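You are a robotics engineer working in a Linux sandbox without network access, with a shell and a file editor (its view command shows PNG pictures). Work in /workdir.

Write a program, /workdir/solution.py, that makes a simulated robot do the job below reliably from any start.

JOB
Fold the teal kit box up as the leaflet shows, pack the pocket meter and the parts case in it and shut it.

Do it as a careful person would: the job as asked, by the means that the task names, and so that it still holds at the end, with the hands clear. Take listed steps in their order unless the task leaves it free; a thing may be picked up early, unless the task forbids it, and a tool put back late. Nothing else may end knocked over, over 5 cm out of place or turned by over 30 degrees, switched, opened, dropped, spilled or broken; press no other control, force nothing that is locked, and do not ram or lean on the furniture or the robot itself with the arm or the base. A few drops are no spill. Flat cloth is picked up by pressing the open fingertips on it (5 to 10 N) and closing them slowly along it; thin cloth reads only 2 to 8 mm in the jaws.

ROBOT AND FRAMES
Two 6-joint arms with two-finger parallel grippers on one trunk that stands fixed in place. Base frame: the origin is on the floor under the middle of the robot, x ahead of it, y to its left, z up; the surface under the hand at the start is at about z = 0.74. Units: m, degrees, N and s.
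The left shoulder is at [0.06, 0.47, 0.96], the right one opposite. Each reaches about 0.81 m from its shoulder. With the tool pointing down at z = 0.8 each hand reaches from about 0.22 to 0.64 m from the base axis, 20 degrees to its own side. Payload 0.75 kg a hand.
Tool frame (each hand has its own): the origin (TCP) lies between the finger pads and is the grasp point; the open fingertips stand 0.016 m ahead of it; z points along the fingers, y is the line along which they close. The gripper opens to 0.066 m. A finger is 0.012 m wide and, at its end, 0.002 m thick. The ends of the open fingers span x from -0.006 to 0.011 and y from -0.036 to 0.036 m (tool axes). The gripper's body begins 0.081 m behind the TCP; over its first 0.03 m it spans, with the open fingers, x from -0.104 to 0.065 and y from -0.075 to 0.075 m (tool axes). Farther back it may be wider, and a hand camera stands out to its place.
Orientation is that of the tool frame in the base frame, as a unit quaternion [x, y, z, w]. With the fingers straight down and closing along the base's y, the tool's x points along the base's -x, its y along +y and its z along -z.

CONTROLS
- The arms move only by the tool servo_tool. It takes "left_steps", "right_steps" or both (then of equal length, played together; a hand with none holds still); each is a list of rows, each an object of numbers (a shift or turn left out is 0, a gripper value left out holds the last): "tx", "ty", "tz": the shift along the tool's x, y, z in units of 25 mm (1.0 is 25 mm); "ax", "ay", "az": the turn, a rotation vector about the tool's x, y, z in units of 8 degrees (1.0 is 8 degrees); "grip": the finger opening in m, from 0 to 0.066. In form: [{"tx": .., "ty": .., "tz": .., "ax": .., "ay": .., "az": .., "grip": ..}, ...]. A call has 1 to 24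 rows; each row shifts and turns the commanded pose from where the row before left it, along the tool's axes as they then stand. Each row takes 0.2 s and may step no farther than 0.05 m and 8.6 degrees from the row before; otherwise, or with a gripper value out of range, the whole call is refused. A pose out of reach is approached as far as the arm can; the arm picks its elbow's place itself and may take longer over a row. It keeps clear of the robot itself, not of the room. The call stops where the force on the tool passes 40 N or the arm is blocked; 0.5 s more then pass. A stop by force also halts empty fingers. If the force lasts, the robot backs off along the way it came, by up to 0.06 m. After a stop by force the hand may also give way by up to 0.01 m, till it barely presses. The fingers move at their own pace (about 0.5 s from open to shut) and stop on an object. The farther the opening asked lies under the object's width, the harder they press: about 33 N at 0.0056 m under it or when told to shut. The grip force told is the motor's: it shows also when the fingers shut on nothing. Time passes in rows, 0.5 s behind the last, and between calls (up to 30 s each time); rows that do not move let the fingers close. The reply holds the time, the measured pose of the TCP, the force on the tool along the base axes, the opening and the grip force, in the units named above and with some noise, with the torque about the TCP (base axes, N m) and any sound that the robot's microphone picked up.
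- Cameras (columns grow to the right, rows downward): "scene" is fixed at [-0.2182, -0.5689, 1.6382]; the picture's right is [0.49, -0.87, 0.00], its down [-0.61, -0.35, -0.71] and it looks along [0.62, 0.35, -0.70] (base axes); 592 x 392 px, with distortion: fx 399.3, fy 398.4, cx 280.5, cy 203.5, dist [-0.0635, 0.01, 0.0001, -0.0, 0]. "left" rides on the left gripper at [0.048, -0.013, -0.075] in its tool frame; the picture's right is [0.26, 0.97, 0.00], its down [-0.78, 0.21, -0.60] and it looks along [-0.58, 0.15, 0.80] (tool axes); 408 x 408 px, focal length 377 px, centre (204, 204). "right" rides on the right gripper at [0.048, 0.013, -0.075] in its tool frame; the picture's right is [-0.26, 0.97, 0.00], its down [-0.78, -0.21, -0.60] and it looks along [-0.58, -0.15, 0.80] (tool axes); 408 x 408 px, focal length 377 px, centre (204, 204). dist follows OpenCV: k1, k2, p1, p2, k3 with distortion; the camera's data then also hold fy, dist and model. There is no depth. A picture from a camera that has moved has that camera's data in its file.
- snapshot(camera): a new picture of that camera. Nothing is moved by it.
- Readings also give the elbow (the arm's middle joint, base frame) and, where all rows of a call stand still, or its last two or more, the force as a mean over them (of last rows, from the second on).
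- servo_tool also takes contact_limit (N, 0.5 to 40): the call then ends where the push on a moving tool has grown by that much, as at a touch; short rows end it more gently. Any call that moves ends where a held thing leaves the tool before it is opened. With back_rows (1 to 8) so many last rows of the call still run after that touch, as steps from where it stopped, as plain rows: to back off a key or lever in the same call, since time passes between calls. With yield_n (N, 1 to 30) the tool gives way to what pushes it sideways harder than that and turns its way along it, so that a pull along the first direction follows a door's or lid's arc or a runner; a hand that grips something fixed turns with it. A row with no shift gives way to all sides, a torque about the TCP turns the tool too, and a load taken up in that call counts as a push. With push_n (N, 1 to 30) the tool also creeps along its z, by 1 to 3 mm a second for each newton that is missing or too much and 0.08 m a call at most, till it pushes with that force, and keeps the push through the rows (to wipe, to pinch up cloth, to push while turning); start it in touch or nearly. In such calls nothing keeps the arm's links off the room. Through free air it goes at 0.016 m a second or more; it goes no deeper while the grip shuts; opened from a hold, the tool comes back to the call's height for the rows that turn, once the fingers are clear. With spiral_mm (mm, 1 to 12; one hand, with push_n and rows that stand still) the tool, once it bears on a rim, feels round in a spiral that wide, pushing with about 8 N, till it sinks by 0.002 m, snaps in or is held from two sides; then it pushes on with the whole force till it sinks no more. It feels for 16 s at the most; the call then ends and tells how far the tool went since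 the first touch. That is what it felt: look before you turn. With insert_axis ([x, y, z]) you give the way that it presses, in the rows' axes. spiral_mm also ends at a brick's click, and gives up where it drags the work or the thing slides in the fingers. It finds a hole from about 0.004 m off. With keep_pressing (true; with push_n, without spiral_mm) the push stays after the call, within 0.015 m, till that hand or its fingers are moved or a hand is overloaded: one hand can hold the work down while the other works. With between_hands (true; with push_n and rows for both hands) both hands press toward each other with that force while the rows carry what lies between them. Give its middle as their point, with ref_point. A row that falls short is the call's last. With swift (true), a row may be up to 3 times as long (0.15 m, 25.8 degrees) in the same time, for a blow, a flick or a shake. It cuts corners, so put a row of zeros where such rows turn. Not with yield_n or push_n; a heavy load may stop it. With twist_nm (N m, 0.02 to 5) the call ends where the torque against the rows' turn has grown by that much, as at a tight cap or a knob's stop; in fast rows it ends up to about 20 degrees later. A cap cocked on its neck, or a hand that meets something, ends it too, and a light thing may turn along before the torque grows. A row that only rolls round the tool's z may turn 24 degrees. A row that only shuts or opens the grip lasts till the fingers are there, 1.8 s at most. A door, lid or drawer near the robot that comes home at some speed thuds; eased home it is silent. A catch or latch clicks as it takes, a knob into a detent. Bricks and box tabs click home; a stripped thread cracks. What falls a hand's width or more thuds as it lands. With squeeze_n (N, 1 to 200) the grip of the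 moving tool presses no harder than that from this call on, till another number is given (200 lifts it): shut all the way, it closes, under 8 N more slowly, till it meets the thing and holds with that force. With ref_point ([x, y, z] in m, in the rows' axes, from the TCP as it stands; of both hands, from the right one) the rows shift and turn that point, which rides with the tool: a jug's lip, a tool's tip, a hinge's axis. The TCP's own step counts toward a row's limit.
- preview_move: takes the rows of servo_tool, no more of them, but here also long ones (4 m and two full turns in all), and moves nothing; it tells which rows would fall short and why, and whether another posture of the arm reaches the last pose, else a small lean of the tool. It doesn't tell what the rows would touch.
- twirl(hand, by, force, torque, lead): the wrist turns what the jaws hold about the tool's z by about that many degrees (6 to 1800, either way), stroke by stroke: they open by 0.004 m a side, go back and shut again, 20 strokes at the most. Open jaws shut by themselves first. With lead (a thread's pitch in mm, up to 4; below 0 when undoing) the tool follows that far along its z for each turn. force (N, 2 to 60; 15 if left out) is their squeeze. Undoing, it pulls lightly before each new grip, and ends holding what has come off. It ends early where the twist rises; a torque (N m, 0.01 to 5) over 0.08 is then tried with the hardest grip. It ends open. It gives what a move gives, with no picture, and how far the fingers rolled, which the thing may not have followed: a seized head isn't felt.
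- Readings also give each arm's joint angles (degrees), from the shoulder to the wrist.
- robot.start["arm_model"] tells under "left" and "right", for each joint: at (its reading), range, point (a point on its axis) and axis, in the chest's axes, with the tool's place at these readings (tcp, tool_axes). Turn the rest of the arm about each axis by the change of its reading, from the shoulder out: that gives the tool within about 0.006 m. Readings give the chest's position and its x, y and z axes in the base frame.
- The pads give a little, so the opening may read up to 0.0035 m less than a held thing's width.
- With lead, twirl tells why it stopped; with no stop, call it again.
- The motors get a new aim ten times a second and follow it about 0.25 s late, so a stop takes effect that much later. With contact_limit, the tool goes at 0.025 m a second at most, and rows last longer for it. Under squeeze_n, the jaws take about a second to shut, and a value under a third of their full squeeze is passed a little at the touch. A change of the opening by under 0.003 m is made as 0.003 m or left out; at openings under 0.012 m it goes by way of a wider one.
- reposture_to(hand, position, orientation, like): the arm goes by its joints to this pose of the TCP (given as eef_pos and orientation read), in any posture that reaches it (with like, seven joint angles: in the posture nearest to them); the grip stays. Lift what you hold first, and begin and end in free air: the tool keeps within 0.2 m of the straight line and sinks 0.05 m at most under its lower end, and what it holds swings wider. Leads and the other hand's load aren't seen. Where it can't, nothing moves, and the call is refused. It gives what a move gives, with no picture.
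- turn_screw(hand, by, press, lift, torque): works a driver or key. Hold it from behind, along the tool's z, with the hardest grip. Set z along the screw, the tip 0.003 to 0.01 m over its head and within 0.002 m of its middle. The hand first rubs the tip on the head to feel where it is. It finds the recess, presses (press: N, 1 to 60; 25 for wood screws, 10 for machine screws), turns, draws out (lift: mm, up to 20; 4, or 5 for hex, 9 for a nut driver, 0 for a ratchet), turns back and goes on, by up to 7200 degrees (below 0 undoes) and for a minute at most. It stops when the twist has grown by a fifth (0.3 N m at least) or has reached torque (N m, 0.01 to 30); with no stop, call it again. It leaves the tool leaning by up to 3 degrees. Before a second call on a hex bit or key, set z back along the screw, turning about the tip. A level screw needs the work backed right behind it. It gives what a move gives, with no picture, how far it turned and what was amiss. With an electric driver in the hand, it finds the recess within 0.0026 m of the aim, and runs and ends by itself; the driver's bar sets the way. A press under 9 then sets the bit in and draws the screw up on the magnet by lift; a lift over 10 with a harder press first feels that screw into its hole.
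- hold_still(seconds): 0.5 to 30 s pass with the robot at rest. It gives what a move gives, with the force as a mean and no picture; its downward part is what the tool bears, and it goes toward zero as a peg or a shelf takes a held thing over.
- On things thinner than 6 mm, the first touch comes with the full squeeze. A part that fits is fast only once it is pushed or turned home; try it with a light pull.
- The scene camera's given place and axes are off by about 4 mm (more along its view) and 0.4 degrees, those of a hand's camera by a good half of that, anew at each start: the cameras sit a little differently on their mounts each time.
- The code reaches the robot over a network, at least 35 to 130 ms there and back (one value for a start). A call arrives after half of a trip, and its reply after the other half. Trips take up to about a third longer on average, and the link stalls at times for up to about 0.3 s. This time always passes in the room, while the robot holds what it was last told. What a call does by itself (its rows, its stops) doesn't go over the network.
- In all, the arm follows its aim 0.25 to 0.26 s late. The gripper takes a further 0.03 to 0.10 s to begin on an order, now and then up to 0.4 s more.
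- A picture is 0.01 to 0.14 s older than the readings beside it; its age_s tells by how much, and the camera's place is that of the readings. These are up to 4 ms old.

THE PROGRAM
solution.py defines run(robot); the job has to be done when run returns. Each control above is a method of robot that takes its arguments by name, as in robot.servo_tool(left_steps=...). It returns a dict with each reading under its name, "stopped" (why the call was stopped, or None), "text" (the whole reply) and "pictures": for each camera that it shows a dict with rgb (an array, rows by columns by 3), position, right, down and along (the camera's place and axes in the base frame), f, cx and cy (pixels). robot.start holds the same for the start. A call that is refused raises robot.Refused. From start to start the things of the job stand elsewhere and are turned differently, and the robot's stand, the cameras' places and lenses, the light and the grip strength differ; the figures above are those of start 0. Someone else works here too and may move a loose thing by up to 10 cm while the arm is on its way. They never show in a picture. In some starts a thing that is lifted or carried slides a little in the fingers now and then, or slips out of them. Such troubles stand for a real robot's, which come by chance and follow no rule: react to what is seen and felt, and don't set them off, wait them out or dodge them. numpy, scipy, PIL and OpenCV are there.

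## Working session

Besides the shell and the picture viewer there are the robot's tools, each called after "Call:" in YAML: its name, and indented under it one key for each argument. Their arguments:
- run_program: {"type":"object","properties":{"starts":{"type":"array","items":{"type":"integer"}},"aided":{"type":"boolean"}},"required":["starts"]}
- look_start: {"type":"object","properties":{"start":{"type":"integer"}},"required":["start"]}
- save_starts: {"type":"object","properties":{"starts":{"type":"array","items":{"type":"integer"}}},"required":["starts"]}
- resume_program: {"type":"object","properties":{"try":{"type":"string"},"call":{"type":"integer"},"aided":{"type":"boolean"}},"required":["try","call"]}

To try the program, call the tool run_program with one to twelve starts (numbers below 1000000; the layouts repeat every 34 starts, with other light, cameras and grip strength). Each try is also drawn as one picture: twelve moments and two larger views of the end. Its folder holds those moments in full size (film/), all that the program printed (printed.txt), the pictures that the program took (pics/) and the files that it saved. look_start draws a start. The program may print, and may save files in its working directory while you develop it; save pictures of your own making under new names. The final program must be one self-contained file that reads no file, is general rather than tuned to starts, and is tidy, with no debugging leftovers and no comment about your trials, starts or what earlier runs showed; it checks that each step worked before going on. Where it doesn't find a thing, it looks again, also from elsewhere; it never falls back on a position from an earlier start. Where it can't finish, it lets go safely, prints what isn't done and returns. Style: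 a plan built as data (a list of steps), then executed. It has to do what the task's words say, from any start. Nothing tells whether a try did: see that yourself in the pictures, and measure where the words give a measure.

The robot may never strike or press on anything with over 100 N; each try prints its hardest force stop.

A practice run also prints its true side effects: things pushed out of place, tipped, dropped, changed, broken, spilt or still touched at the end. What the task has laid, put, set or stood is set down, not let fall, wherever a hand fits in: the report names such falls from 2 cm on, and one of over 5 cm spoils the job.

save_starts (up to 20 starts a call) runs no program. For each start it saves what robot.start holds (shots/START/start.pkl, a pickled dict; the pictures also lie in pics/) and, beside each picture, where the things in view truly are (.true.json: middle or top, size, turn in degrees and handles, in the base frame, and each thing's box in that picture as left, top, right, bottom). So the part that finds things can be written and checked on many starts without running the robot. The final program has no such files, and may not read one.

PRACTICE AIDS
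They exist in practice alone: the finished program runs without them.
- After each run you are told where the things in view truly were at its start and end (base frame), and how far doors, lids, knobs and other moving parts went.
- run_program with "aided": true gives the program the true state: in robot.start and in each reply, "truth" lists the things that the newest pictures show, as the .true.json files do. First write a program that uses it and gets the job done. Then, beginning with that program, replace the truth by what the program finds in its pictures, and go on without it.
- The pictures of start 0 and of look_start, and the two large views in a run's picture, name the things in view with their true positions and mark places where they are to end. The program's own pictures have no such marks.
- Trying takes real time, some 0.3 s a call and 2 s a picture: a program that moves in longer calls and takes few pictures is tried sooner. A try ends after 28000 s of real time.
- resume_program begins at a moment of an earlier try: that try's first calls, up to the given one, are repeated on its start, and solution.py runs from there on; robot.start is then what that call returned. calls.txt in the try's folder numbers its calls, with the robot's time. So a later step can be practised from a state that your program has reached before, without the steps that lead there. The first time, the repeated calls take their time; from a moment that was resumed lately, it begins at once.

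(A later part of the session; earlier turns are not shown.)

Call:
run_program:
  starts: [15,16,17,18,19,42,43,44]
  aided: true

```text
start 15: the program ran to its end; ended at 1259 s after 457 calls; force stops 0; side effects: none; picture: runs/066_start15/film.png
truly, at the start (base frame, m): teal kit box middle [0.398, 0.018, 0.741], turned 156.0 degrees; pocket meter middle [0.366, 0.356, 0.748], turned 156.0 degrees; teal kit box inside top [0.398, 0.017, 0.743], turned 156.0 degrees; parts case middle [0.478, -0.325, 0.748], turned -111.0 degrees; teal kit box back wall middle [0.353, -0.083, 0.741], turned to -0.0 degrees (shut 90.0, open 0.0); teal kit box lid middle [0.309, -0.18, 0.741], turned to -0.0 degrees (shut 90.0, open 0.0); teal kit box left back ear middle [0.454, -0.128, 0.741], turned to 0.0 degrees (shut 90.0, open 0.0); teal kit box right front ear middle [0.343, 0.166, 0.741], turned to -0.0 degrees (shut 90.0, open 0.0); teal kit box right lid wing middle [0.216, -0.142, 0.741], turned to 0.0 degrees (shut 90.0, open 0.0); teal kit box left lid wing middle [0.4, -0.224, 0.741], turned to 0.0 degrees (shut 90.0, open 0.0); teal kit box wall top middle [0.455, 0.145, 0.741], turned to -0.0 degrees (shut 90.0, open 0.0); teal kit box inner wall middle [0.467, 0.17, 0.741], turned to -0.0 degrees (shut 90.0, open 0.0); teal kit box front wall middle [0.444, 0.12, 0.741], turned to -0.0 degrees (shut 90.0, open 0.0); teal kit box left side middle [0.5, -0.028, 0.741], turned to 0.0 degrees (shut 90.0, open 0.0); teal kit box lid flap middle [0.268, -0.273, 0.741], turned to 0.0 degrees (shut 90.0, open 0.0); teal kit box left front ear middle [0.546, 0.075, 0.741], turned to -0.0 degrees (shut 90.0, open 0.0)
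truly, at the end (base frame, m): teal kit box middle [0.377, 0.023, 0.741], turned 179.0 degrees; pocket meter middle [0.375, 0.053, 0.751], turned -91.0 degrees; teal kit box inside top [0.377, 0.022, 0.743], turned 179.0 degrees; parts case middle [0.375, -0.017, 0.751], turned -91.0 degrees; orange pulley middle [0.401, 0.525, 0.762], turned 180.0 degrees; teal kit box wall top middle [0.379, 0.107, 0.791], turned to 89.1 degrees (shut 90.0, open 0.0); pulley rest middle [0.4, 0.525, 0.745], turned -90.0 degrees; teal kit box front wall middle [0.379, 0.11, 0.766], turned to 89.4 degrees (shut 90.0, open 0.0); teal kit box back wall middle [0.376, -0.063, 0.766], turned to 90.5 degrees (shut 90.0, open 0.0); teal kit box right back ear middle [0.317, -0.059, 0.766], turned to 90.2 degrees (shut 90.0, open 0.0); teal kit box left back ear middle [0.435, -0.061, 0.766], turned to 90.0 degrees (shut 90.0, open 0.0); blue thumb nut middle [0.35, 0.61, 0.747], turned -90.0 degrees; white bearing cap middle [0.439, 0.617, 0.762], turned -90.0 degrees; teal kit box lid middle [0.377, 0.019, 0.787], turned to 91.9 degrees (shut 90.0, open 0.0); teal kit box right side middle [0.29, 0.025, 0.766], turned to 89.5 degrees (shut 90.0, open 0.0); white bearing post middle [0.511, 0.617, 0.773], turned -90.0 degrees
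truly, parts that move: teal kit box back wall turns from 90 (shut) to 0 (open) degrees: -0 at the start, -1.2 to 90.6 on the way, 90.5 at the end; teal kit box lid turns from 90 (shut) to 0 (open) degrees: -0 at the start, -6.7 to 91.9 on the way, 91.9 at the end; teal kit box left back ear turns from 90 (shut) to 0 (open) degrees: 0 at the start, -27.9 to 150.3 on the way, 90 at the end; teal kit box right front ear turns from 90 (shut) to 0 (open) degrees: -0 at the start, -28.6 to 152.4 on the way, 89.6 at the end; teal kit box right lid wing turns from 90 (shut) to 0 (open) degrees: 0 at the start, 0 to 144.5 on the way, 87.9 at the end; teal kit box left lid wing turns from 90 (shut) to 0 (open) degrees: 0 at the start, -0.3 to 144.9 on the way, 87.9 at the end; teal kit box wall top turns from 90 (shut) to 0 (open) degrees: -0 at the start, -0.6 to 98.1 on the way, 89.1 at the end; teal kit box inner wall turns from 90 (shut) to 0 (open) degrees: -0 at the start, -0.6 to 109.9 on the way, 90.1 at the end

start 16: the program ran to its end; ended at 1171 s after 412 calls; force stops 0; side effects: none; picture: runs/066_start16/film.png
truly, at the start (base frame, m): teal kit box middle [0.446, 0.045, 0.741], turned -175.0 degrees; pocket meter middle [0.487, 0.415, 0.748], turned -166.0 degrees; teal kit box inside top [0.446, 0.044, 0.743], turned -175.0 degrees; parts case middle [0.311, -0.306, 0.748], turned -79.0 degrees; teal kit box right front ear middle [0.325, 0.147, 0.741], turned to -0.0 degrees (shut 90.0, open 0.0); teal kit box right side middle [0.336, 0.035, 0.741], turned to 0.0 degrees (shut 90.0, open 0.0); teal kit box front wall middle [0.436, 0.156, 0.741], turned to -0.0 degrees (shut 90.0, open 0.0); teal kit box wall top middle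 [0.433, 0.184, 0.741], turned to -0.0 degrees (shut 90.0, open 0.0); teal kit box inner wall middle [0.431, 0.211, 0.741], turned to 0.0 degrees (shut 90.0, open 0.0); teal kit box right back ear middle [0.346, -0.075, 0.741], turned to 0.0 degrees (shut 90.0, open 0.0); teal kit box right lid wing middle [0.366, -0.184, 0.741], turned to 0.0 degrees (shut 90.0, open 0.0); teal kit box back wall middle [0.457, -0.066, 0.741], turned to -0.0 degrees (shut 90.0, open 0.0); teal kit box left front ear middle [0.546, 0.168, 0.741], turned to -0.0 degrees (shut 90.0, open 0.0); teal kit box lid middle [0.467, -0.171, 0.741], turned to 0.0 degrees (shut 90.0, open 0.0); teal kit box left side middle [0.557, 0.056, 0.741], turned to 0.0 degrees (shut 90.0, open 0.0); teal kit box lid flap middle [0.476, -0.272, 0.741], turned to 0.0 degrees (shut 90.0, open 0.0)
truly, at the end (base frame, m): teal kit box middle [0.377, 0.163, 0.741], turned 176.0 degrees; pocket meter middle [0.379, 0.192, 0.751], turned -93.0 degrees; teal kit box inside top [0.377, 0.161, 0.743], turned 176.0 degrees; parts case middle [0.376, 0.121, 0.751], turned 86.0 degrees; teal kit box wall top middle [0.383, 0.246, 0.79], turned to 93.4 degrees (shut 90.0, open 0.0); teal kit box front wall middle [0.383, 0.25, 0.766], turned to 89.4 degrees (shut 90.0, open 0.0); teal kit box lid flap middle [0.382, 0.238, 0.767], turned to 86.0 degrees (shut 90.0, open 0.0); teal kit box lid middle [0.377, 0.156, 0.789], turned to 93.7 degrees (shut 90.0, open 0.0); teal kit box right side middle [0.291, 0.169, 0.766], turned to 89.6 degrees (shut 90.0, open 0.0); teal kit box right lid wing middle [0.294, 0.164, 0.77], turned to 87.9 degrees (shut 90.0, open 0.0); teal kit box left side middle [0.464, 0.157, 0.766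], turned to 89.6 degrees (shut 90.0, open 0.0); teal kit box right back ear middle [0.313, 0.084, 0.766], turned to 89.4 degrees (shut 90.0, open 0.0); teal kit box back wall middle [0.371, 0.076, 0.766], turned to 87.5 degrees (shut 90.0, open 0.0); teal kit box left back ear middle [0.431, 0.076, 0.766], turned to 89.4 degrees (shut 90.0, open 0.0)
truly, parts that move: teal kit box right front ear turns from 90 (shut) to 0 (open) degrees: -0 at the start, -35.1 to 152.2 on the way, 89.6 at the end; teal kit box right side turns from 90 (shut) to 0 (open) degrees: 0 at the start, 0 to 148.3 on the way, 89.6 at the end; teal kit box front wall turns from 90 (shut) to 0 (open) degrees: -0 at the start, -2.1 to 90.6 on the way, 89.4 at the end; teal kit box wall top turns from 90 (shut) to 0 (open) degrees: -0 at the start, -0.3 to 98.1 on the way, 93.4 at the end; teal kit box inner wall turns from 90 (shut) to 0 (open) degrees: 0 at the start, 0 to 109.1 on the way, 85.8 at the end; teal kit box right back ear turns from 90 (shut) to 0 (open) degrees: 0 at the start, -35.1 to 152.9 on the way, 89.4 at the end; teal kit box right lid wing turns from 90 (shut) to 0 (open) degrees: 0 at the start, 0 to 147.3 on the way, 87.9 at the end; teal kit box back wall turns from 90 (shut) to 0 (open) degrees: -0 at the start, -1.4 to 90.7 on the way, 87.5 at the end

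start 17: the program ran to its end; ended at 1161 s after 414 calls; force stops 0; side effects: none; picture: runs/066_start17/film.png
truly, at the start (base frame, m): teal kit box middle [0.337, 0.001, 0.742], turned 156.0 degrees; pocket meter middle [0.505, 0.225, 0.748], turned 29.0 degrees; teal kit box inside top [0.337, -0.001, 0.743], turned 156.0 degrees; parts case middle [0.565, -0.462, 0.748], turned 98.0 degrees; teal kit box front wall middle [0.382, 0.103, 0.742], turned to 0.0 degrees (shut 90.0, open 0.0); teal kit box wall top middle [0.393, 0.129, 0.742], turned to 0.0 degrees (shut 90.0, open 0.0); teal kit box right front ear middle [0.281, 0.148, 0.742], turned to 0.0 degrees (shut 90.0, open 0.0); teal kit box inner wall middle [0.404, 0.154, 0.742], turned to 0.0 degrees (shut 90.0, open 0.0); teal kit box right side middle [0.236, 0.045, 0.742], turned to -0.0 degrees (shut 90.0, open 0.0); teal kit box left front ear middle [0.484, 0.06, 0.742], turned to 0.0 degrees (shut 90.0, open 0.0); teal kit box left lid wing middle [0.342, -0.241, 0.741], turned to 0.0 degrees (shut 90.0, open 0.0); teal kit box left side middle [0.439, -0.043, 0.742], turned to -0.0 degrees (shut 90.0, open 0.0); teal kit box left back ear middle [0.395, -0.145, 0.742], turned to -0.0 degrees (shut 90.0, open 0.0); teal kit box lid middle [0.251, -0.198, 0.741], turned to 0.1 degrees (shut 90.0, open 0.0); teal kit box back wall middle [0.293, -0.101, 0.742], turned to -0.1 degrees (shut 90.0, open 0.0); teal kit box right back ear middle [0.191, -0.056, 0.742], turned to -0.0 degrees (shut 90.0, open 0.0)
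truly, at the end (base frame, m): teal kit box middle [0.368, 0.047, 0.741], turned 177.0 degrees; pocket meter middle [0.364, 0.076, 0.751], turned -93.0 degrees; teal kit box inside top [0.368, 0.045, 0.743], turned 177.0 degrees; parts case middle [0.366, 0.006, 0.751], turned 87.0 degrees; orange pulley middle [0.351, 0.425, 0.762], turned 180.0 degrees; pulley rest middle [0.35, 0.425, 0.745], turned -90.0 degrees; teal kit box wall top middle [0.373, 0.13, 0.79], turned to 93.5 degrees (shut 90.0, open 0.0); white bearing cap middle [0.389, 0.517, 0.762], turned -90.0 degrees; blue thumb nut middle [0.3, 0.51, 0.747], turned -90.0 degrees; teal kit box front wall middle [0.373, 0.133, 0.766], turned to 89.4 degrees (shut 90.0, open 0.0); teal kit box inner wall middle [0.372, 0.126, 0.766], turned to 85.7 degrees (shut 90.0, open 0.0); white bearing post middle [0.461, 0.517, 0.773], turned -90.0 degrees; green brush holder middle [0.384, 0.573, 0.777], turned -90.0 degrees; motor parts holder middle [0.425, 0.545, 0.75], turned -90.0 degrees; blue pole shoe middle [0.457, 0.573, 0.804], turned -90.0 degrees; field coil middle [0.295, 0.585, 0.753], turned -90.0 degrees
truly, parts that move: teal kit box front wall turns from 90 (shut) to 0 (open) degrees: 0 at the start, -1.5 to 90.6 on the way, 89.4 at the end; teal kit box wall top turns from 90 (shut) to 0 (open) degrees: 0 at the start, -0.4 to 98.1 on the way, 93.5 at the end; teal kit box right front ear turns from 90 (shut) to 0 (open) degrees: 0 at the start, -25.1 to 153.2 on the way, 89.6 at the end; teal kit box inner wall turns from 90 (shut) to 0 (open) degrees: 0 at the start, -0.1 to 110.3 on the way, 85.7 at the end; teal kit box right side turns from 90 (shut) to 0 (open) degrees: -0 at the start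, -0 to 145.2 on the way, 89.6 at the end; teal kit box left front ear turns from 90 (shut) to 0 (open) degrees: 0 at the start, -27.9 to 149.5 on the way, 89.6 at the end; teal kit box left lid wing turns from 90 (shut) to 0 (open) degrees: 0 at the start, -0.6 to 146.6 on the way, 87.8 at the end; teal kit box left side turns from 90 (shut) to 0 (open) degrees: -0 at the start, -0 to 146.7 on the way, 89.8 at the end

start 18: the program ran to its end; ended at 1111 s after 394 calls; force stops 0; side effects: none; picture: runs/066_start18/film.png
truly, at the start (base frame, m): teal kit box middle [0.413, 0.149, 0.741], turned 156.0 degrees; pocket meter middle [0.513, 0.402, 0.748], turned 39.0 degrees; teal kit box inside top [0.412, 0.147, 0.743], turned 156.0 degrees; parts case middle [0.524, -0.239, 0.748], turned -85.0 degrees; teal kit box inner wall middle [0.481, 0.301, 0.741], turned to -0.0 degrees (shut 90.0, open 0.0); teal kit box wall top middle [0.47, 0.276, 0.741], turned to -0.0 degrees (shut 90.0, open 0.0); teal kit box front wall middle [0.459, 0.25, 0.741], turned to -0.0 degrees (shut 90.0, open 0.0); teal kit box lid middle [0.324, -0.049, 0.741], turned to 0.0 degrees (shut 90.0, open 0.0); teal kit box left lid wing middle [0.415, -0.094, 0.741], turned to 0.0 degrees (shut 90.0, open 0.0); teal kit box back wall middle [0.367, 0.047, 0.741], turned to -0.0 degrees (shut 90.0, open 0.0); teal kit box lid flap middle [0.282, -0.142, 0.741], turned to 0.0 degrees (shut 90.0, open 0.0); teal kit box right lid wing middle [0.23, -0.011, 0.741], turned to 0.0 degrees (shut 90.0, open 0.0); teal kit box left back ear middle [0.469, 0.002, 0.741], turned to 0.0 degrees (shut 90.0, open 0.0); orange pulley middle [0.401, 0.575, 0.762],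 turned 180.0 degrees; teal kit box left front ear middle [0.56, 0.206, 0.741], turned to -0.0 degrees (shut 90.0, open 0.0); pulley rest middle [0.4, 0.575, 0.745], turned -90.0 degrees
truly, at the end (base frame, m): teal kit box middle [0.376, 0.026, 0.741], turned -178.0 degrees; pocket meter middle [0.378, 0.053, 0.751], turned 92.0 degrees; teal kit box inside top [0.376, 0.024, 0.743], turned -178.0 degrees; parts case middle [0.382, -0.016, 0.751], turned 92.0 degrees; teal kit box wall top middle [0.374, 0.11, 0.791], turned to 88.7 degrees (shut 90.0, open 0.0); teal kit box front wall middle [0.374, 0.113, 0.766], turned to 89.4 degrees (shut 90.0, open 0.0); teal kit box inner wall middle [0.374, 0.106, 0.767], turned to 90.5 degrees (shut 90.0, open 0.0); orange pulley middle [0.401, 0.575, 0.762], turned 180.0 degrees; pulley rest middle [0.4, 0.575, 0.745], turned -90.0 degrees; teal kit box right back ear middle [0.319, -0.059, 0.766], turned to 90.2 degrees (shut 90.0, open 0.0); teal kit box back wall middle [0.379, -0.06, 0.766], turned to 90.3 degrees (shut 90.0, open 0.0); teal kit box left back ear middle [0.438, -0.055, 0.766], turned to 89.8 degrees (shut 90.0, open 0.0); teal kit box lid middle [0.376, 0.021, 0.787], turned to 92.0 degrees (shut 90.0, open 0.0); teal kit box right side middle [0.289, 0.024, 0.766], turned to 89.5 degrees (shut 90.0, open 0.0); teal kit box right lid wing middle [0.294, 0.021, 0.768], turned to 87.9 degrees (shut 90.0, open 0.0); teal kit box left side middle [0.463, 0.029, 0.766], turned to 89.5 degrees (shut 90.0, open 0.0)
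truly, parts that move: teal kit box inner wall turns from 90 (shut) to 0 (open) degrees: -0 at the start, -1.2 to 109 on the way, 90.5 at the end; teal kit box wall top turns from 90 (shut) to 0 (open) degrees: -0 at the start, -0.7 to 98.1 on the way, 88.7 at the end; teal kit box front wall turns from 90 (shut) to 0 (open) degrees: -0 at the start, -2.7 to 90.6 on the way, 89.4 at the end; teal kit box lid turns from 90 (shut) to 0 (open) degrees: 0 at the start, -3.9 to 92 on the way, 92 at the end; teal kit box left lid wing turns from 90 (shut) to 0 (open) degrees: 0 at the start, 0 to 144.9 on the way, 87.9 at the end; teal kit box back wall turns from 90 (shut) to 0 (open) degrees: -0 at the start, -2.3 to 90.7 on the way, 90.3 at the end; teal kit box lid flap turns from 90 (shut) to 0 (open) degrees: 0 at the start, -17.1 to 137.1 on the way, 88.3 at the end; teal kit box right lid wing turns from 90 (shut) to 0 (open) degrees: 0 at the start, 0 to 145.5 on the way, 87.9 at the end

start 19: the program ran to its end; ended at 1097 s after 386 calls; force stops 0; side effects: none; picture: runs/066_start19/film.png
truly, at the start (base frame, m): teal kit box middle [0.424, 0.063, 0.741], turned -161.0 degrees; pocket meter middle [0.434, 0.439, 0.748], turned 137.0 degrees; teal kit box inside top [0.425, 0.062, 0.743], turned -161.0 degrees; parts case middle [0.476, -0.319, 0.748], turned -73.0 degrees; teal kit box right back ear middle [0.355, -0.077, 0.741], turned to 0.0 degrees (shut 90.0, open 0.0); teal kit box wall top middle [0.379, 0.195, 0.741], turned to -0.0 degrees (shut 90.0, open 0.0); teal kit box inner wall middle [0.371, 0.221, 0.741], turned to 0.0 degrees (shut 90.0, open 0.0); teal kit box front wall middle [0.388, 0.169, 0.741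], turned to -0.0 degrees (shut 90.0, open 0.0); teal kit box right lid wing middle [0.399, -0.178, 0.741], turned to 0.0 degrees (shut 90.0, open 0.0); teal kit box right side middle [0.319, 0.028, 0.741], turned to 0.0 degrees (shut 90.0, open 0.0); teal kit box back wall middle [0.46, -0.042, 0.741], turned to -0.0 degrees (shut 90.0, open 0.0); teal kit box right front ear middle [0.283, 0.134, 0.741], turned to -0.0 degrees (shut 90.0, open 0.0); teal kit box left front ear middle [0.493, 0.206, 0.741], turned to -0.0 degrees (shut 90.0, open 0.0); teal kit box lid middle [0.494, -0.142, 0.741], turned to 0.0 degrees (shut 90.0, open 0.0); teal kit box left side middle [0.529, 0.099, 0.741], turned to 0.0 degrees (shut 90.0, open 0.0); teal kit box left back ear middle [0.565, -0.006, 0.741], turned to 0.0 degrees (shut 90.0, open 0.0)
truly, at the end (base frame, m): teal kit box middle [0.368, 0.026, 0.741], turned 180.0 degrees; pocket meter middle [0.369, 0.056, 0.751], turned 89.0 degrees; teal kit box inside top [0.368, 0.024, 0.743], turned 180.0 degrees; parts case middle [0.37, -0.013, 0.751], turned -90.0 degrees; teal kit box wall top middle [0.368, 0.109, 0.79], turned to 92.0 degrees (shut 90.0, open 0.0); teal kit box front wall middle [0.368, 0.113, 0.766], turned to 89.4 degrees (shut 90.0, open 0.0); orange pulley middle [0.451, 0.575, 0.762], turned 180.0 degrees; teal kit box back wall middle [0.367, -0.061, 0.766], turned to 90.3 degrees (shut 90.0, open 0.0); teal kit box right back ear middle [0.308, -0.057, 0.766], turned to 90.8 degrees (shut 90.0, open 0.0); pulley rest middle [0.45, 0.575, 0.745], turned -90.0 degrees; teal kit box left back ear middle [0.426, -0.058, 0.766], turned to 89.8 degrees (shut 90.0, open 0.0); teal kit box lid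 middle [0.368, 0.021, 0.787], turned to 92.1 degrees (shut 90.0, open 0.0); teal kit box right side middle [0.281, 0.026, 0.766], turned to 89.5 degrees (shut 90.0, open 0.0); teal kit box left side middle [0.454, 0.025, 0.766], turned to 89.5 degrees (shut 90.0, open 0.0); blue thumb nut middle [0.4, 0.66, 0.747], turned -90.0 degrees; white bearing cap middle [0.489, 0.667, 0.762], turned -90.0 degrees
truly, parts that move: teal kit box right back ear turns from 90 (shut) to 0 (open) degrees: 0 at the start, -27.9 to 152.9 on the way, 90.8 at the end; teal kit box wall top turns from 90 (shut) to 0 (open) degrees: -0 at the start, -0.4 to 98.1 on the way, 92 at the end; teal kit box inner wall turns from 90 (shut) to 0 (open) degrees: 0 at the start, -0.1 to 109.1 on the way, 87.2 at the end; teal kit box front wall turns from 90 (shut) to 0 (open) degrees: -0 at the start, -1.9 to 90.6 on the way, 89.4 at the end; teal kit box right lid wing turns from 90 (shut) to 0 (open) degrees: 0 at the start, 0 to 146.2 on the way, 87.9 at the end; teal kit box right side turns from 90 (shut) to 0 (open) degrees: 0 at the start, -0.1 to 146.1 on the way, 89.5 at the end; teal kit box back wall turns from 90 (shut) to 0 (open) degrees: -0 at the start, -1.1 to 90.7 on the way, 90.3 at the end; teal kit box right front ear turns from 90 (shut) to 0 (open) degrees: -0 at the start, -27.9 to 153.4 on the way, 89.6 at the end

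start 42: the program ran to its end; ended at 1236 s after 456 calls; force stops 0; side effects: none; picture: runs/066_start42/film.png
truly, at the start (base frame, m): teal kit box middle [0.393, 0.009, 0.741], turned -155.0 degrees; pocket meter middle [0.495, 0.344, 0.748], turned 0.0 degrees; teal kit box inside top [0.394, 0.008, 0.743], turned -155.0 degrees; parts case middle [0.341, -0.35, 0.748], turned -139.0 degrees; teal kit box wall top middle [0.334, 0.135, 0.741], turned to -0.0 degrees (shut 90.0, open 0.0); teal kit box front wall middle [0.346, 0.11, 0.741], turned to -0.0 degrees (shut 90.0, open 0.0); teal kit box inner wall middle [0.322, 0.16, 0.741], turned to 0.0 degrees (shut 90.0, open 0.0); teal kit box right front ear middle [0.245, 0.064, 0.741], turned to -0.0 degrees (shut 90.0, open 0.0); teal kit box left front ear middle [0.446, 0.158, 0.741], turned to -0.0 degrees (shut 90.0, open 0.0); teal kit box right back ear middle [0.34, -0.138, 0.741], turned to 0.0 degrees (shut 90.0, open 0.0); teal kit box right side middle [0.292, -0.038, 0.741], turned to 0.0 degrees (shut 90.0, open 0.0); teal kit box left side middle [0.494, 0.057, 0.741], turned to 0.0 degrees (shut 90.0, open 0.0); teal kit box right lid wing middle [0.395, -0.233, 0.741], turned to 0.0 degrees (shut 90.0, open 0.0); teal kit box back wall middle [0.44, -0.091, 0.741], turned to -0.0 degrees (shut 90.0, open 0.0); teal kit box lid middle [0.485, -0.187, 0.741], turned to 0.0 degrees (shut 90.0, open 0.0); teal kit box left back ear middle [0.54, -0.044, 0.741], turned to 0.0 degrees (shut 90.0, open 0.0)
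truly, at the end (base frame, m): teal kit box middle [0.367, 0.063, 0.741], turned 179.0 degrees; pocket meter middle [0.367, 0.093, 0.751], turned 89.0 degrees; teal kit box inside top [0.367, 0.061, 0.743], turned 179.0 degrees; parts case middle [0.368, 0.026, 0.751], turned -91.0 degrees; teal kit box wall top middle [0.369, 0.147, 0.79], turned to 91.5 degrees (shut 90.0, open 0.0); teal kit box front wall middle [0.369, 0.15, 0.766], turned to 89.4 degrees (shut 90.0, open 0.0); teal kit box inner wall middle [0.369, 0.143, 0.766], turned to 87.6 degrees (shut 90.0, open 0.0); pulley rest middle [0.4, 0.525, 0.745], turned -90.0 degrees; teal kit box lid middle [0.367, 0.058, 0.787], turned to 91.9 degrees (shut 90.0, open 0.0); teal kit box right side middle [0.281, 0.065, 0.766], turned to 89.5 degrees (shut 90.0, open 0.0); blue thumb nut middle [0.35, 0.61, 0.747], turned -90.0 degrees; teal kit box left side middle [0.454, 0.062, 0.766], turned to 89.5 degrees (shut 90.0, open 0.0); teal kit box back wall middle [0.366, -0.023, 0.766], turned to 90.4 degrees (shut 90.0, open 0.0); teal kit box right back ear middle [0.307, -0.019, 0.766], turned to 89.9 degrees (shut 90.0, open 0.0); teal kit box left back ear middle [0.425, -0.021, 0.766], turned to 89.9 degrees (shut 90.0, open 0.0); green brush holder middle [0.434, 0.673, 0.777], turned -90.0 degrees
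truly, parts that move: teal kit box wall top turns from 90 (shut) to 0 (open) degrees: -0 at the start, -1.6 to 98.1 on the way, 91.5 at the end; teal kit box front wall turns from 90 (shut) to 0 (open) degrees: -0 at the start, -1.1 to 90.6 on the way, 89.4 at the end; teal kit box inner wall turns from 90 (shut) to 0 (open) degrees: 0 at the start, -1.3 to 109.5 on the way, 87.6 at the end; teal kit box right front ear turns from 90 (shut) to 0 (open) degrees: -0 at the start, -25.1 to 153.1 on the way, 89.6 at the end; teal kit box left front ear turns from 90 (shut) to 0 (open) degrees: -0 at the start, -33.5 to 150.1 on the way, 89.6 at the end; teal kit box right back ear turns from 90 (shut) to 0 (open) degrees: 0 at the start, -25.1 to 151.1 on the way, 89.9 at the end; teal kit box right side turns from 90 (shut) to 0 (open) degrees: 0 at the start, 0 to 145.1 on the way, 89.5 at the end; teal kit box left side turns from 90 (shut) to 0 (open) degrees: 0 at the start, 0 to 148 on the way, 89.5 at the end

start 43: the program ran to its end; ended at 1149 s after 418 calls; force stops 0; side effects: none; picture: runs/066_start43/film.png
truly, at the start (base frame, m): teal kit box middle [0.324, 0.048, 0.741], turned 153.0 degrees; pocket meter middle [0.481, 0.352, 0.748], turned 127.0 degrees; teal kit box inside top [0.323, 0.047, 0.743], turned 153.0 degrees; parts case middle [0.442, -0.279, 0.748], turned 36.0 degrees; teal kit box back wall middle [0.273, -0.051, 0.741], turned to -0.0 degrees (shut 90.0, open 0.0); teal kit box lid middle [0.224, -0.145, 0.741], turned to 0.0 degrees (shut 90.0, open 0.0); teal kit box left back ear middle [0.372, -0.101, 0.741], turned to 0.0 degrees (shut 90.0, open 0.0); teal kit box right back ear middle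 [0.175, 0.001, 0.741], turned to 0.0 degrees (shut 90.0, open 0.0); teal kit box inner wall middle [0.401, 0.196, 0.741], turned to -0.0 degrees (shut 90.0, open 0.0); teal kit box wall top middle [0.388, 0.172, 0.741], turned to -0.0 degrees (shut 90.0, open 0.0); teal kit box left lid wing middle [0.312, -0.194, 0.741], turned to 0.0 degrees (shut 90.0, open 0.0); teal kit box front wall middle [0.375, 0.147, 0.741], turned to -0.0 degrees (shut 90.0, open 0.0); teal kit box right front ear middle [0.277, 0.199, 0.741], turned to -0.0 degrees (shut 90.0, open 0.0); teal kit box left side middle [0.423, -0.003, 0.741], turned to -0.0 degrees (shut 90.0, open 0.0); teal kit box right side middle [0.225, 0.099, 0.741], turned to 0.0 degrees (shut 90.0, open 0.0); teal kit box lid flap middle [0.178, -0.235, 0.741], turned to 0.0 degrees (shut 90.0, open 0.0)
truly, at the end (base frame, m): teal kit box middle [0.372, 0.027, 0.741], turned -179.0 degrees; pocket meter middle [0.372, 0.057, 0.751], turned 91.0 degrees; teal kit box inside top [0.372, 0.025, 0.743], turned -179.0 degrees; parts case middle [0.377, -0.014, 0.751], turned 90.0 degrees; teal kit box wall top middle [0.371, 0.11, 0.791], turned to 90.2 degrees (shut 90.0, open 0.0); teal kit box front wall middle [0.371, 0.114, 0.766], turned to 89.4 degrees (shut 90.0, open 0.0); teal kit box inner wall middle [0.371, 0.107, 0.766], turned to 89.0 degrees (shut 90.0, open 0.0); teal kit box right back ear middle [0.314, -0.057, 0.766], turned to 90.0 degrees (shut 90.0, open 0.0); teal kit box back wall middle [0.373, -0.06, 0.766], turned to 89.9 degrees (shut 90.0, open 0.0); teal kit box lid middle [0.372, 0.022, 0.787], turned to 92.4 degrees (shut 90.0, open 0.0); teal kit box left back ear middle [0.432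, -0.056, 0.766], turned to 89.6 degrees (shut 90.0, open 0.0); teal kit box right side middle [0.285, 0.026, 0.766], turned to 89.5 degrees (shut 90.0, open 0.0); teal kit box right lid wing middle [0.289, 0.023, 0.768], turned to 87.9 degrees (shut 90.0, open 0.0); white bearing post middle [0.461, 0.617, 0.773], turned -90.0 degrees; teal kit box left side middle [0.459, 0.028, 0.766], turned to 89.5 degrees (shut 90.0, open 0.0); motor parts holder middle [0.425, 0.645, 0.75], turned -90.0 degrees
truly, parts that move: teal kit box back wall turns from 90 (shut) to 0 (open) degrees: -0 at the start, -1.2 to 90.8 on the way, 89.9 at the end; teal kit box lid turns from 90 (shut) to 0 (open) degrees: 0 at the start, -0.2 to 92.4 on the way, 92.4 at the end; teal kit box left back ear turns from 90 (shut) to 0 (open) degrees: 0 at the start, -27.8 to 149.8 on the way, 89.6 at the end; teal kit box right back ear turns from 90 (shut) to 0 (open) degrees: 0 at the start, -25.6 to 152.2 on the way, 90 at the end; teal kit box inner wall turns from 90 (shut) to 0 (open) degrees: -0 at the start, -0.1 to 109.6 on the way, 89 at the end; teal kit box wall top turns from 90 (shut) to 0 (open) degrees: -0 at the start, -0.4 to 98.2 on the way, 90.2 at the end; teal kit box left lid wing turns from 90 (shut) to 0 (open) degrees: 0 at the start, -0.1 to 147 on the way, 87.9 at the end; teal kit box front wall turns from 90 (shut) to 0 (open) degrees: -0 at the start, -1 to 90.6 on the way, 89.4 at the end

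start 44: the program ran to its end; ended at 1211 s after 425 calls; force stops 0; side effects: none; picture: runs/066_start44/film.png
truly, at the start (base frame, m): teal kit box middle [0.385, 0.093, 0.741], turned 151.0 degrees; pocket meter middle [0.499, 0.487, 0.748], turned 151.0 degrees; teal kit box inside top [0.384, 0.091, 0.743], turned 151.0 degrees; parts case middle [0.465, -0.24, 0.748], turned 11.0 degrees; teal kit box back wall middle [0.33, -0.004, 0.741], turned to -0.0 degrees (shut 90.0, open 0.0); teal kit box lid middle [0.278, -0.097, 0.741], turned to -0.0 degrees (shut 90.0, open 0.0); teal kit box left lid wing middle [0.364, -0.149, 0.741], turned to 0.0 degrees (shut 90.0, open 0.0); teal kit box left back ear middle [0.427, -0.058, 0.741], turned to 0.0 degrees (shut 90.0, open 0.0); teal kit box right front ear middle [0.343, 0.245, 0.741], turned to -0.0 degrees (shut 90.0, open 0.0); teal kit box right lid wing middle [0.188, -0.05, 0.741], turned to 0.0 degrees (shut 90.0, open 0.0); teal kit box lid flap middle [0.228, -0.185, 0.741], turned to 0.0 degrees (shut 90.0, open 0.0); teal kit box right back ear middle [0.234, 0.051, 0.741], turned to 0.0 degrees (shut 90.0, open 0.0); teal kit box left side middle [0.482, 0.038, 0.741], turned to 0.0 degrees (shut 90.0, open 0.0); teal kit box inner wall middle [0.467, 0.238, 0.741], turned to -0.0 degrees (shut 90.0, open 0.0); teal kit box wall top middle [0.453, 0.214, 0.741], turned to -0.0 degrees (shut 90.0, open 0.0); teal kit box front wall middle [0.44, 0.189, 0.741], turned to -0.0 degrees (shut 90.0, open 0.0)
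truly, at the end (base frame, m): teal kit box middle [0.371, 0.025, 0.741], turned 177.0 degrees; pocket meter middle [0.372, 0.054, 0.751], turned 87.0 degrees; teal kit box inside top [0.371, 0.023, 0.743], turned 177.0 degrees; parts case middle [0.37, -0.016, 0.751], turned -92.0 degrees; teal kit box wall top middle [0.375, 0.108, 0.79], turned to 90.7 degrees (shut 90.0, open 0.0); teal kit box front wall middle [0.375, 0.112, 0.766], turned to 89.4 degrees (shut 90.0, open 0.0); teal kit box back wall middle [0.367, -0.063, 0.766], turned to 87.3 degrees (shut 90.0, open 0.0); teal kit box right back ear middle [0.308, -0.056, 0.766], turned to 89.4 degrees (shut 90.0, open 0.0); teal kit box left back ear middle [0.427, -0.061, 0.766], turned to 89.4 degrees (shut 90.0, open 0.0); orange pulley middle [0.401, 0.625, 0.762], turned 180.0 degrees; teal kit box lid middle [0.371, 0.018, 0.792], turned to 91.4 degrees (shut 90.0, open 0.0); teal kit box right lid wing middle [0.289, 0.025, 0.773], turned to 87.9 degrees (shut 90.0, open 0.0); teal kit box right side middle [0.285, 0.029, 0.766], turned to 89.5 degrees (shut 90.0, open 0.0); pulley rest middle [0.4, 0.625, 0.745], turned -90.0 degrees; teal kit box left side middle [0.458, 0.021, 0.766], turned to 89.5 degrees (shut 90.0, open 0.0)
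truly, parts that move: teal kit box back wall turns from 90 (shut) to 0 (open) degrees: -0 at the start, -1.5 to 90.6 on the way, 87.3 at the end; teal kit box lid turns from 90 (shut) to 0 (open) degrees: -0 at the start, -1.4 to 91.9 on the way, 91.4 at the end; teal kit box left lid wing turns from 90 (shut) to 0 (open) degrees: 0 at the start, -0.2 to 143.4 on the way, 87.8 at the end; teal kit box left back ear turns from 90 (shut) to 0 (open) degrees: 0 at the start, -27.5 to 149.5 on the way, 89.4 at the end; teal kit box right front ear turns from 90 (shut) to 0 (open) degrees: -0 at the start, -28.2 to 152.3 on the way, 89.6 at the end; teal kit box right lid wing turns from 90 (shut) to 0 (open) degrees: 0 at the start, 0 to 147.3 on the way, 87.9 at the end; teal kit box lid flap turns from 90 (shut) to 0 (open) degrees: 0 at the start, -17 to 136 on the way, 88 at the end; teal kit box right back ear turns from 90 (shut) to 0 (open) degrees: 0 at the start, -28.2 to 152.9 on the way, 89.4 at the end
```

```bash
cd /workdir; ./s; for k in 15 16 17 18 19 42 43 44; do tail -3 runs/066_start$k/out.txt | cut -c1-170; done
```

```text
== 066_start15
  acts 8:2 11:2 18:5
  [19] >> #324 heard: click, click
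  [28] !! The box is folded, packed and shut.
  [28] end #457 1259s real 1601s cpu 92s
== 066_start16
  acts 11:2 28:2
  [19] >> #259 heard: click, click
  [28] poor track #390 0.15
  [28] poor track #391 0.51
  [28] !! The box is folded, packed and shut.
  [28] end #412 1171s real 1480s cpu 86s
== 066_start17
  acts 8:2 28:2
  [19] >> #263 heard: click, click
  [28] !! shut the lid: the flap has not gone in behind the front
  [28] !! The box is folded, packed and shut.
  [28] end #414 1161s real 1474s cpu 83s
== 066_start18
  acts 18:3
  [19] >> #261 heard: click, click
  [28] !! The box is folded, packed and shut.
  [28] end #394 1111s real 1410s cpu 80s
== 066_start19
  acts 8:2
  [19] >> #253 heard: click, click
  [28] !! The box is folded, packed and shut.
  [28] end #386 1097s real 1406s cpu 78s
== 066_start42
  acts 5:2 18:2 28:2
  [3] !! put the pocket meter out of the way: the pocket meter is no longer where it was seen
  [19] >> #302 heard: click, click
  [28] !! shut the lid: the flap has not gone in behind the front
  [28] poor track #433 0.77
  [28] poor track #434 0.75
  [28] !! The box is folded, packed and shut.
  [28] end #456 1236s real 1535s cpu 90s
== 066_start43
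  acts 
  [3] !! put the pocket meter out of the way: the pocket meter is no longer where it was seen
  [19] >> #285 heard: click, click
  [28] !! The box is folded, packed and shut.
  [28] end #418 1149s real 1440s cpu 83s
== 066_start44
  acts 8:3 11:2 21:2
  [19] >> #280 heard: click, click
  [28] !! The box is folded, packed and shut.
  [28] end #425 1210s real 1495s cpu 90s
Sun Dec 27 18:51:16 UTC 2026
   look #456 0.98 pose [376 23] -1.3 err [-1.2 0.3] -0.3 fw=90 wt=91/89 iw=90 bw=90 lid=90? fl=90/88 fs=92? fwg=90? ffe=89 fbe=89? ns=87/90 nwg=90/88 nfe=91? nbe=91
   !! The box is folded, packed and shut.
end #457 1259s real 1601s cpu 92s
   look #411 0.96 pose [382 164] -3.7 err [5.4 1.4] 0.3 fw=91 wt=92/93 iw=90/86 bw=87 lid=90/94 fl=90/86 fs=92/90 fwg=90/88 ffe=90? fbe=90 ns=88/90 nwg=90/88 nfe=90? nbe=
   !! The box is folded, packed and shut.
end #412 1171s real 1480s cpu 86s
   look #413 0.94 pose [370 46] -3.1 err [2.3 -1.5] -0.1 fw=90 wt=92/94 iw=90/86 bw=87? lid=90? fl=90/88 fs=91? fwg=90? ffe=89 fbe=88? ns=88? nwg=90? nfe=92? nbe=90?
   !! The box is folded, packed and shut.
end #414 1161s real 1474s cpu 83s
   look #393 0.98 pose [378 29] 1.5 err [2.2 2.8] -0.5 fw=90 wt=91/89 iw=90 bw=90 lid=90? fl=90/88 fs=91? fwg=90? ffe=91 fbe=89? ns=88/90 nwg=90/88 nfe=91/90 nbe=91
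   !! The box is folded, packed and shut.
end #394 1111s real 1410s cpu 80s
   look #385 0.98 pose [364 29] -0.3 err [-4.1 2.6] -0.3 fw=90 wt=91 iw=90/87 bw=89 lid=91 fl=90? fs=90? fwg=90? ffe=90 fbe=89? ns=90 nwg=90/88 nfe=93/90 nbe=91
   !! The box is folded, packed and shut.
end #386 1097s real 1406s cpu 78s
   look #455 0.99 pose [372 60] -1.2 err [5.4 -3.2] -0.2 fw=90 wt=92 iw=90/88 bw=90 lid=90/92 fl=90/88 fs=92/90 fwg=90? ffe=90? fbe=89 ns=88 nwg=90/88 nfe=91? nbe=92/90
   !! The box is folded, packed and shut.
end #456 1236s real 1535s cpu 90s
   look #417 0.98 pose [376 33] 1.4 err [3.6 5.7] 0.4 fw=90 wt=91 iw=90 bw=90 lid=90/92 fl=90/88 fs=92? fwg=90? ffe=90? fbe=89? ns=88 nwg=90/88 nfe=90 nbe=92/90
   !! The box is folded, packed and shut.
end #418 1149s real 1440s cpu 83s
   look #424 0.97 pose [370 23] -2.9 err [-1.4 -1.8] 0.1 fw=91/89 wt=92 iw=90/88 bw=87 lid=92 fl=90/88 fs=90? fwg=90? ffe=89 fbe=89? ns=88 nwg=90/88 nfe=90 nbe=93/89
   !! The box is folded, packed and shut.
end #425 1210s real 1495s cpu 90s
```

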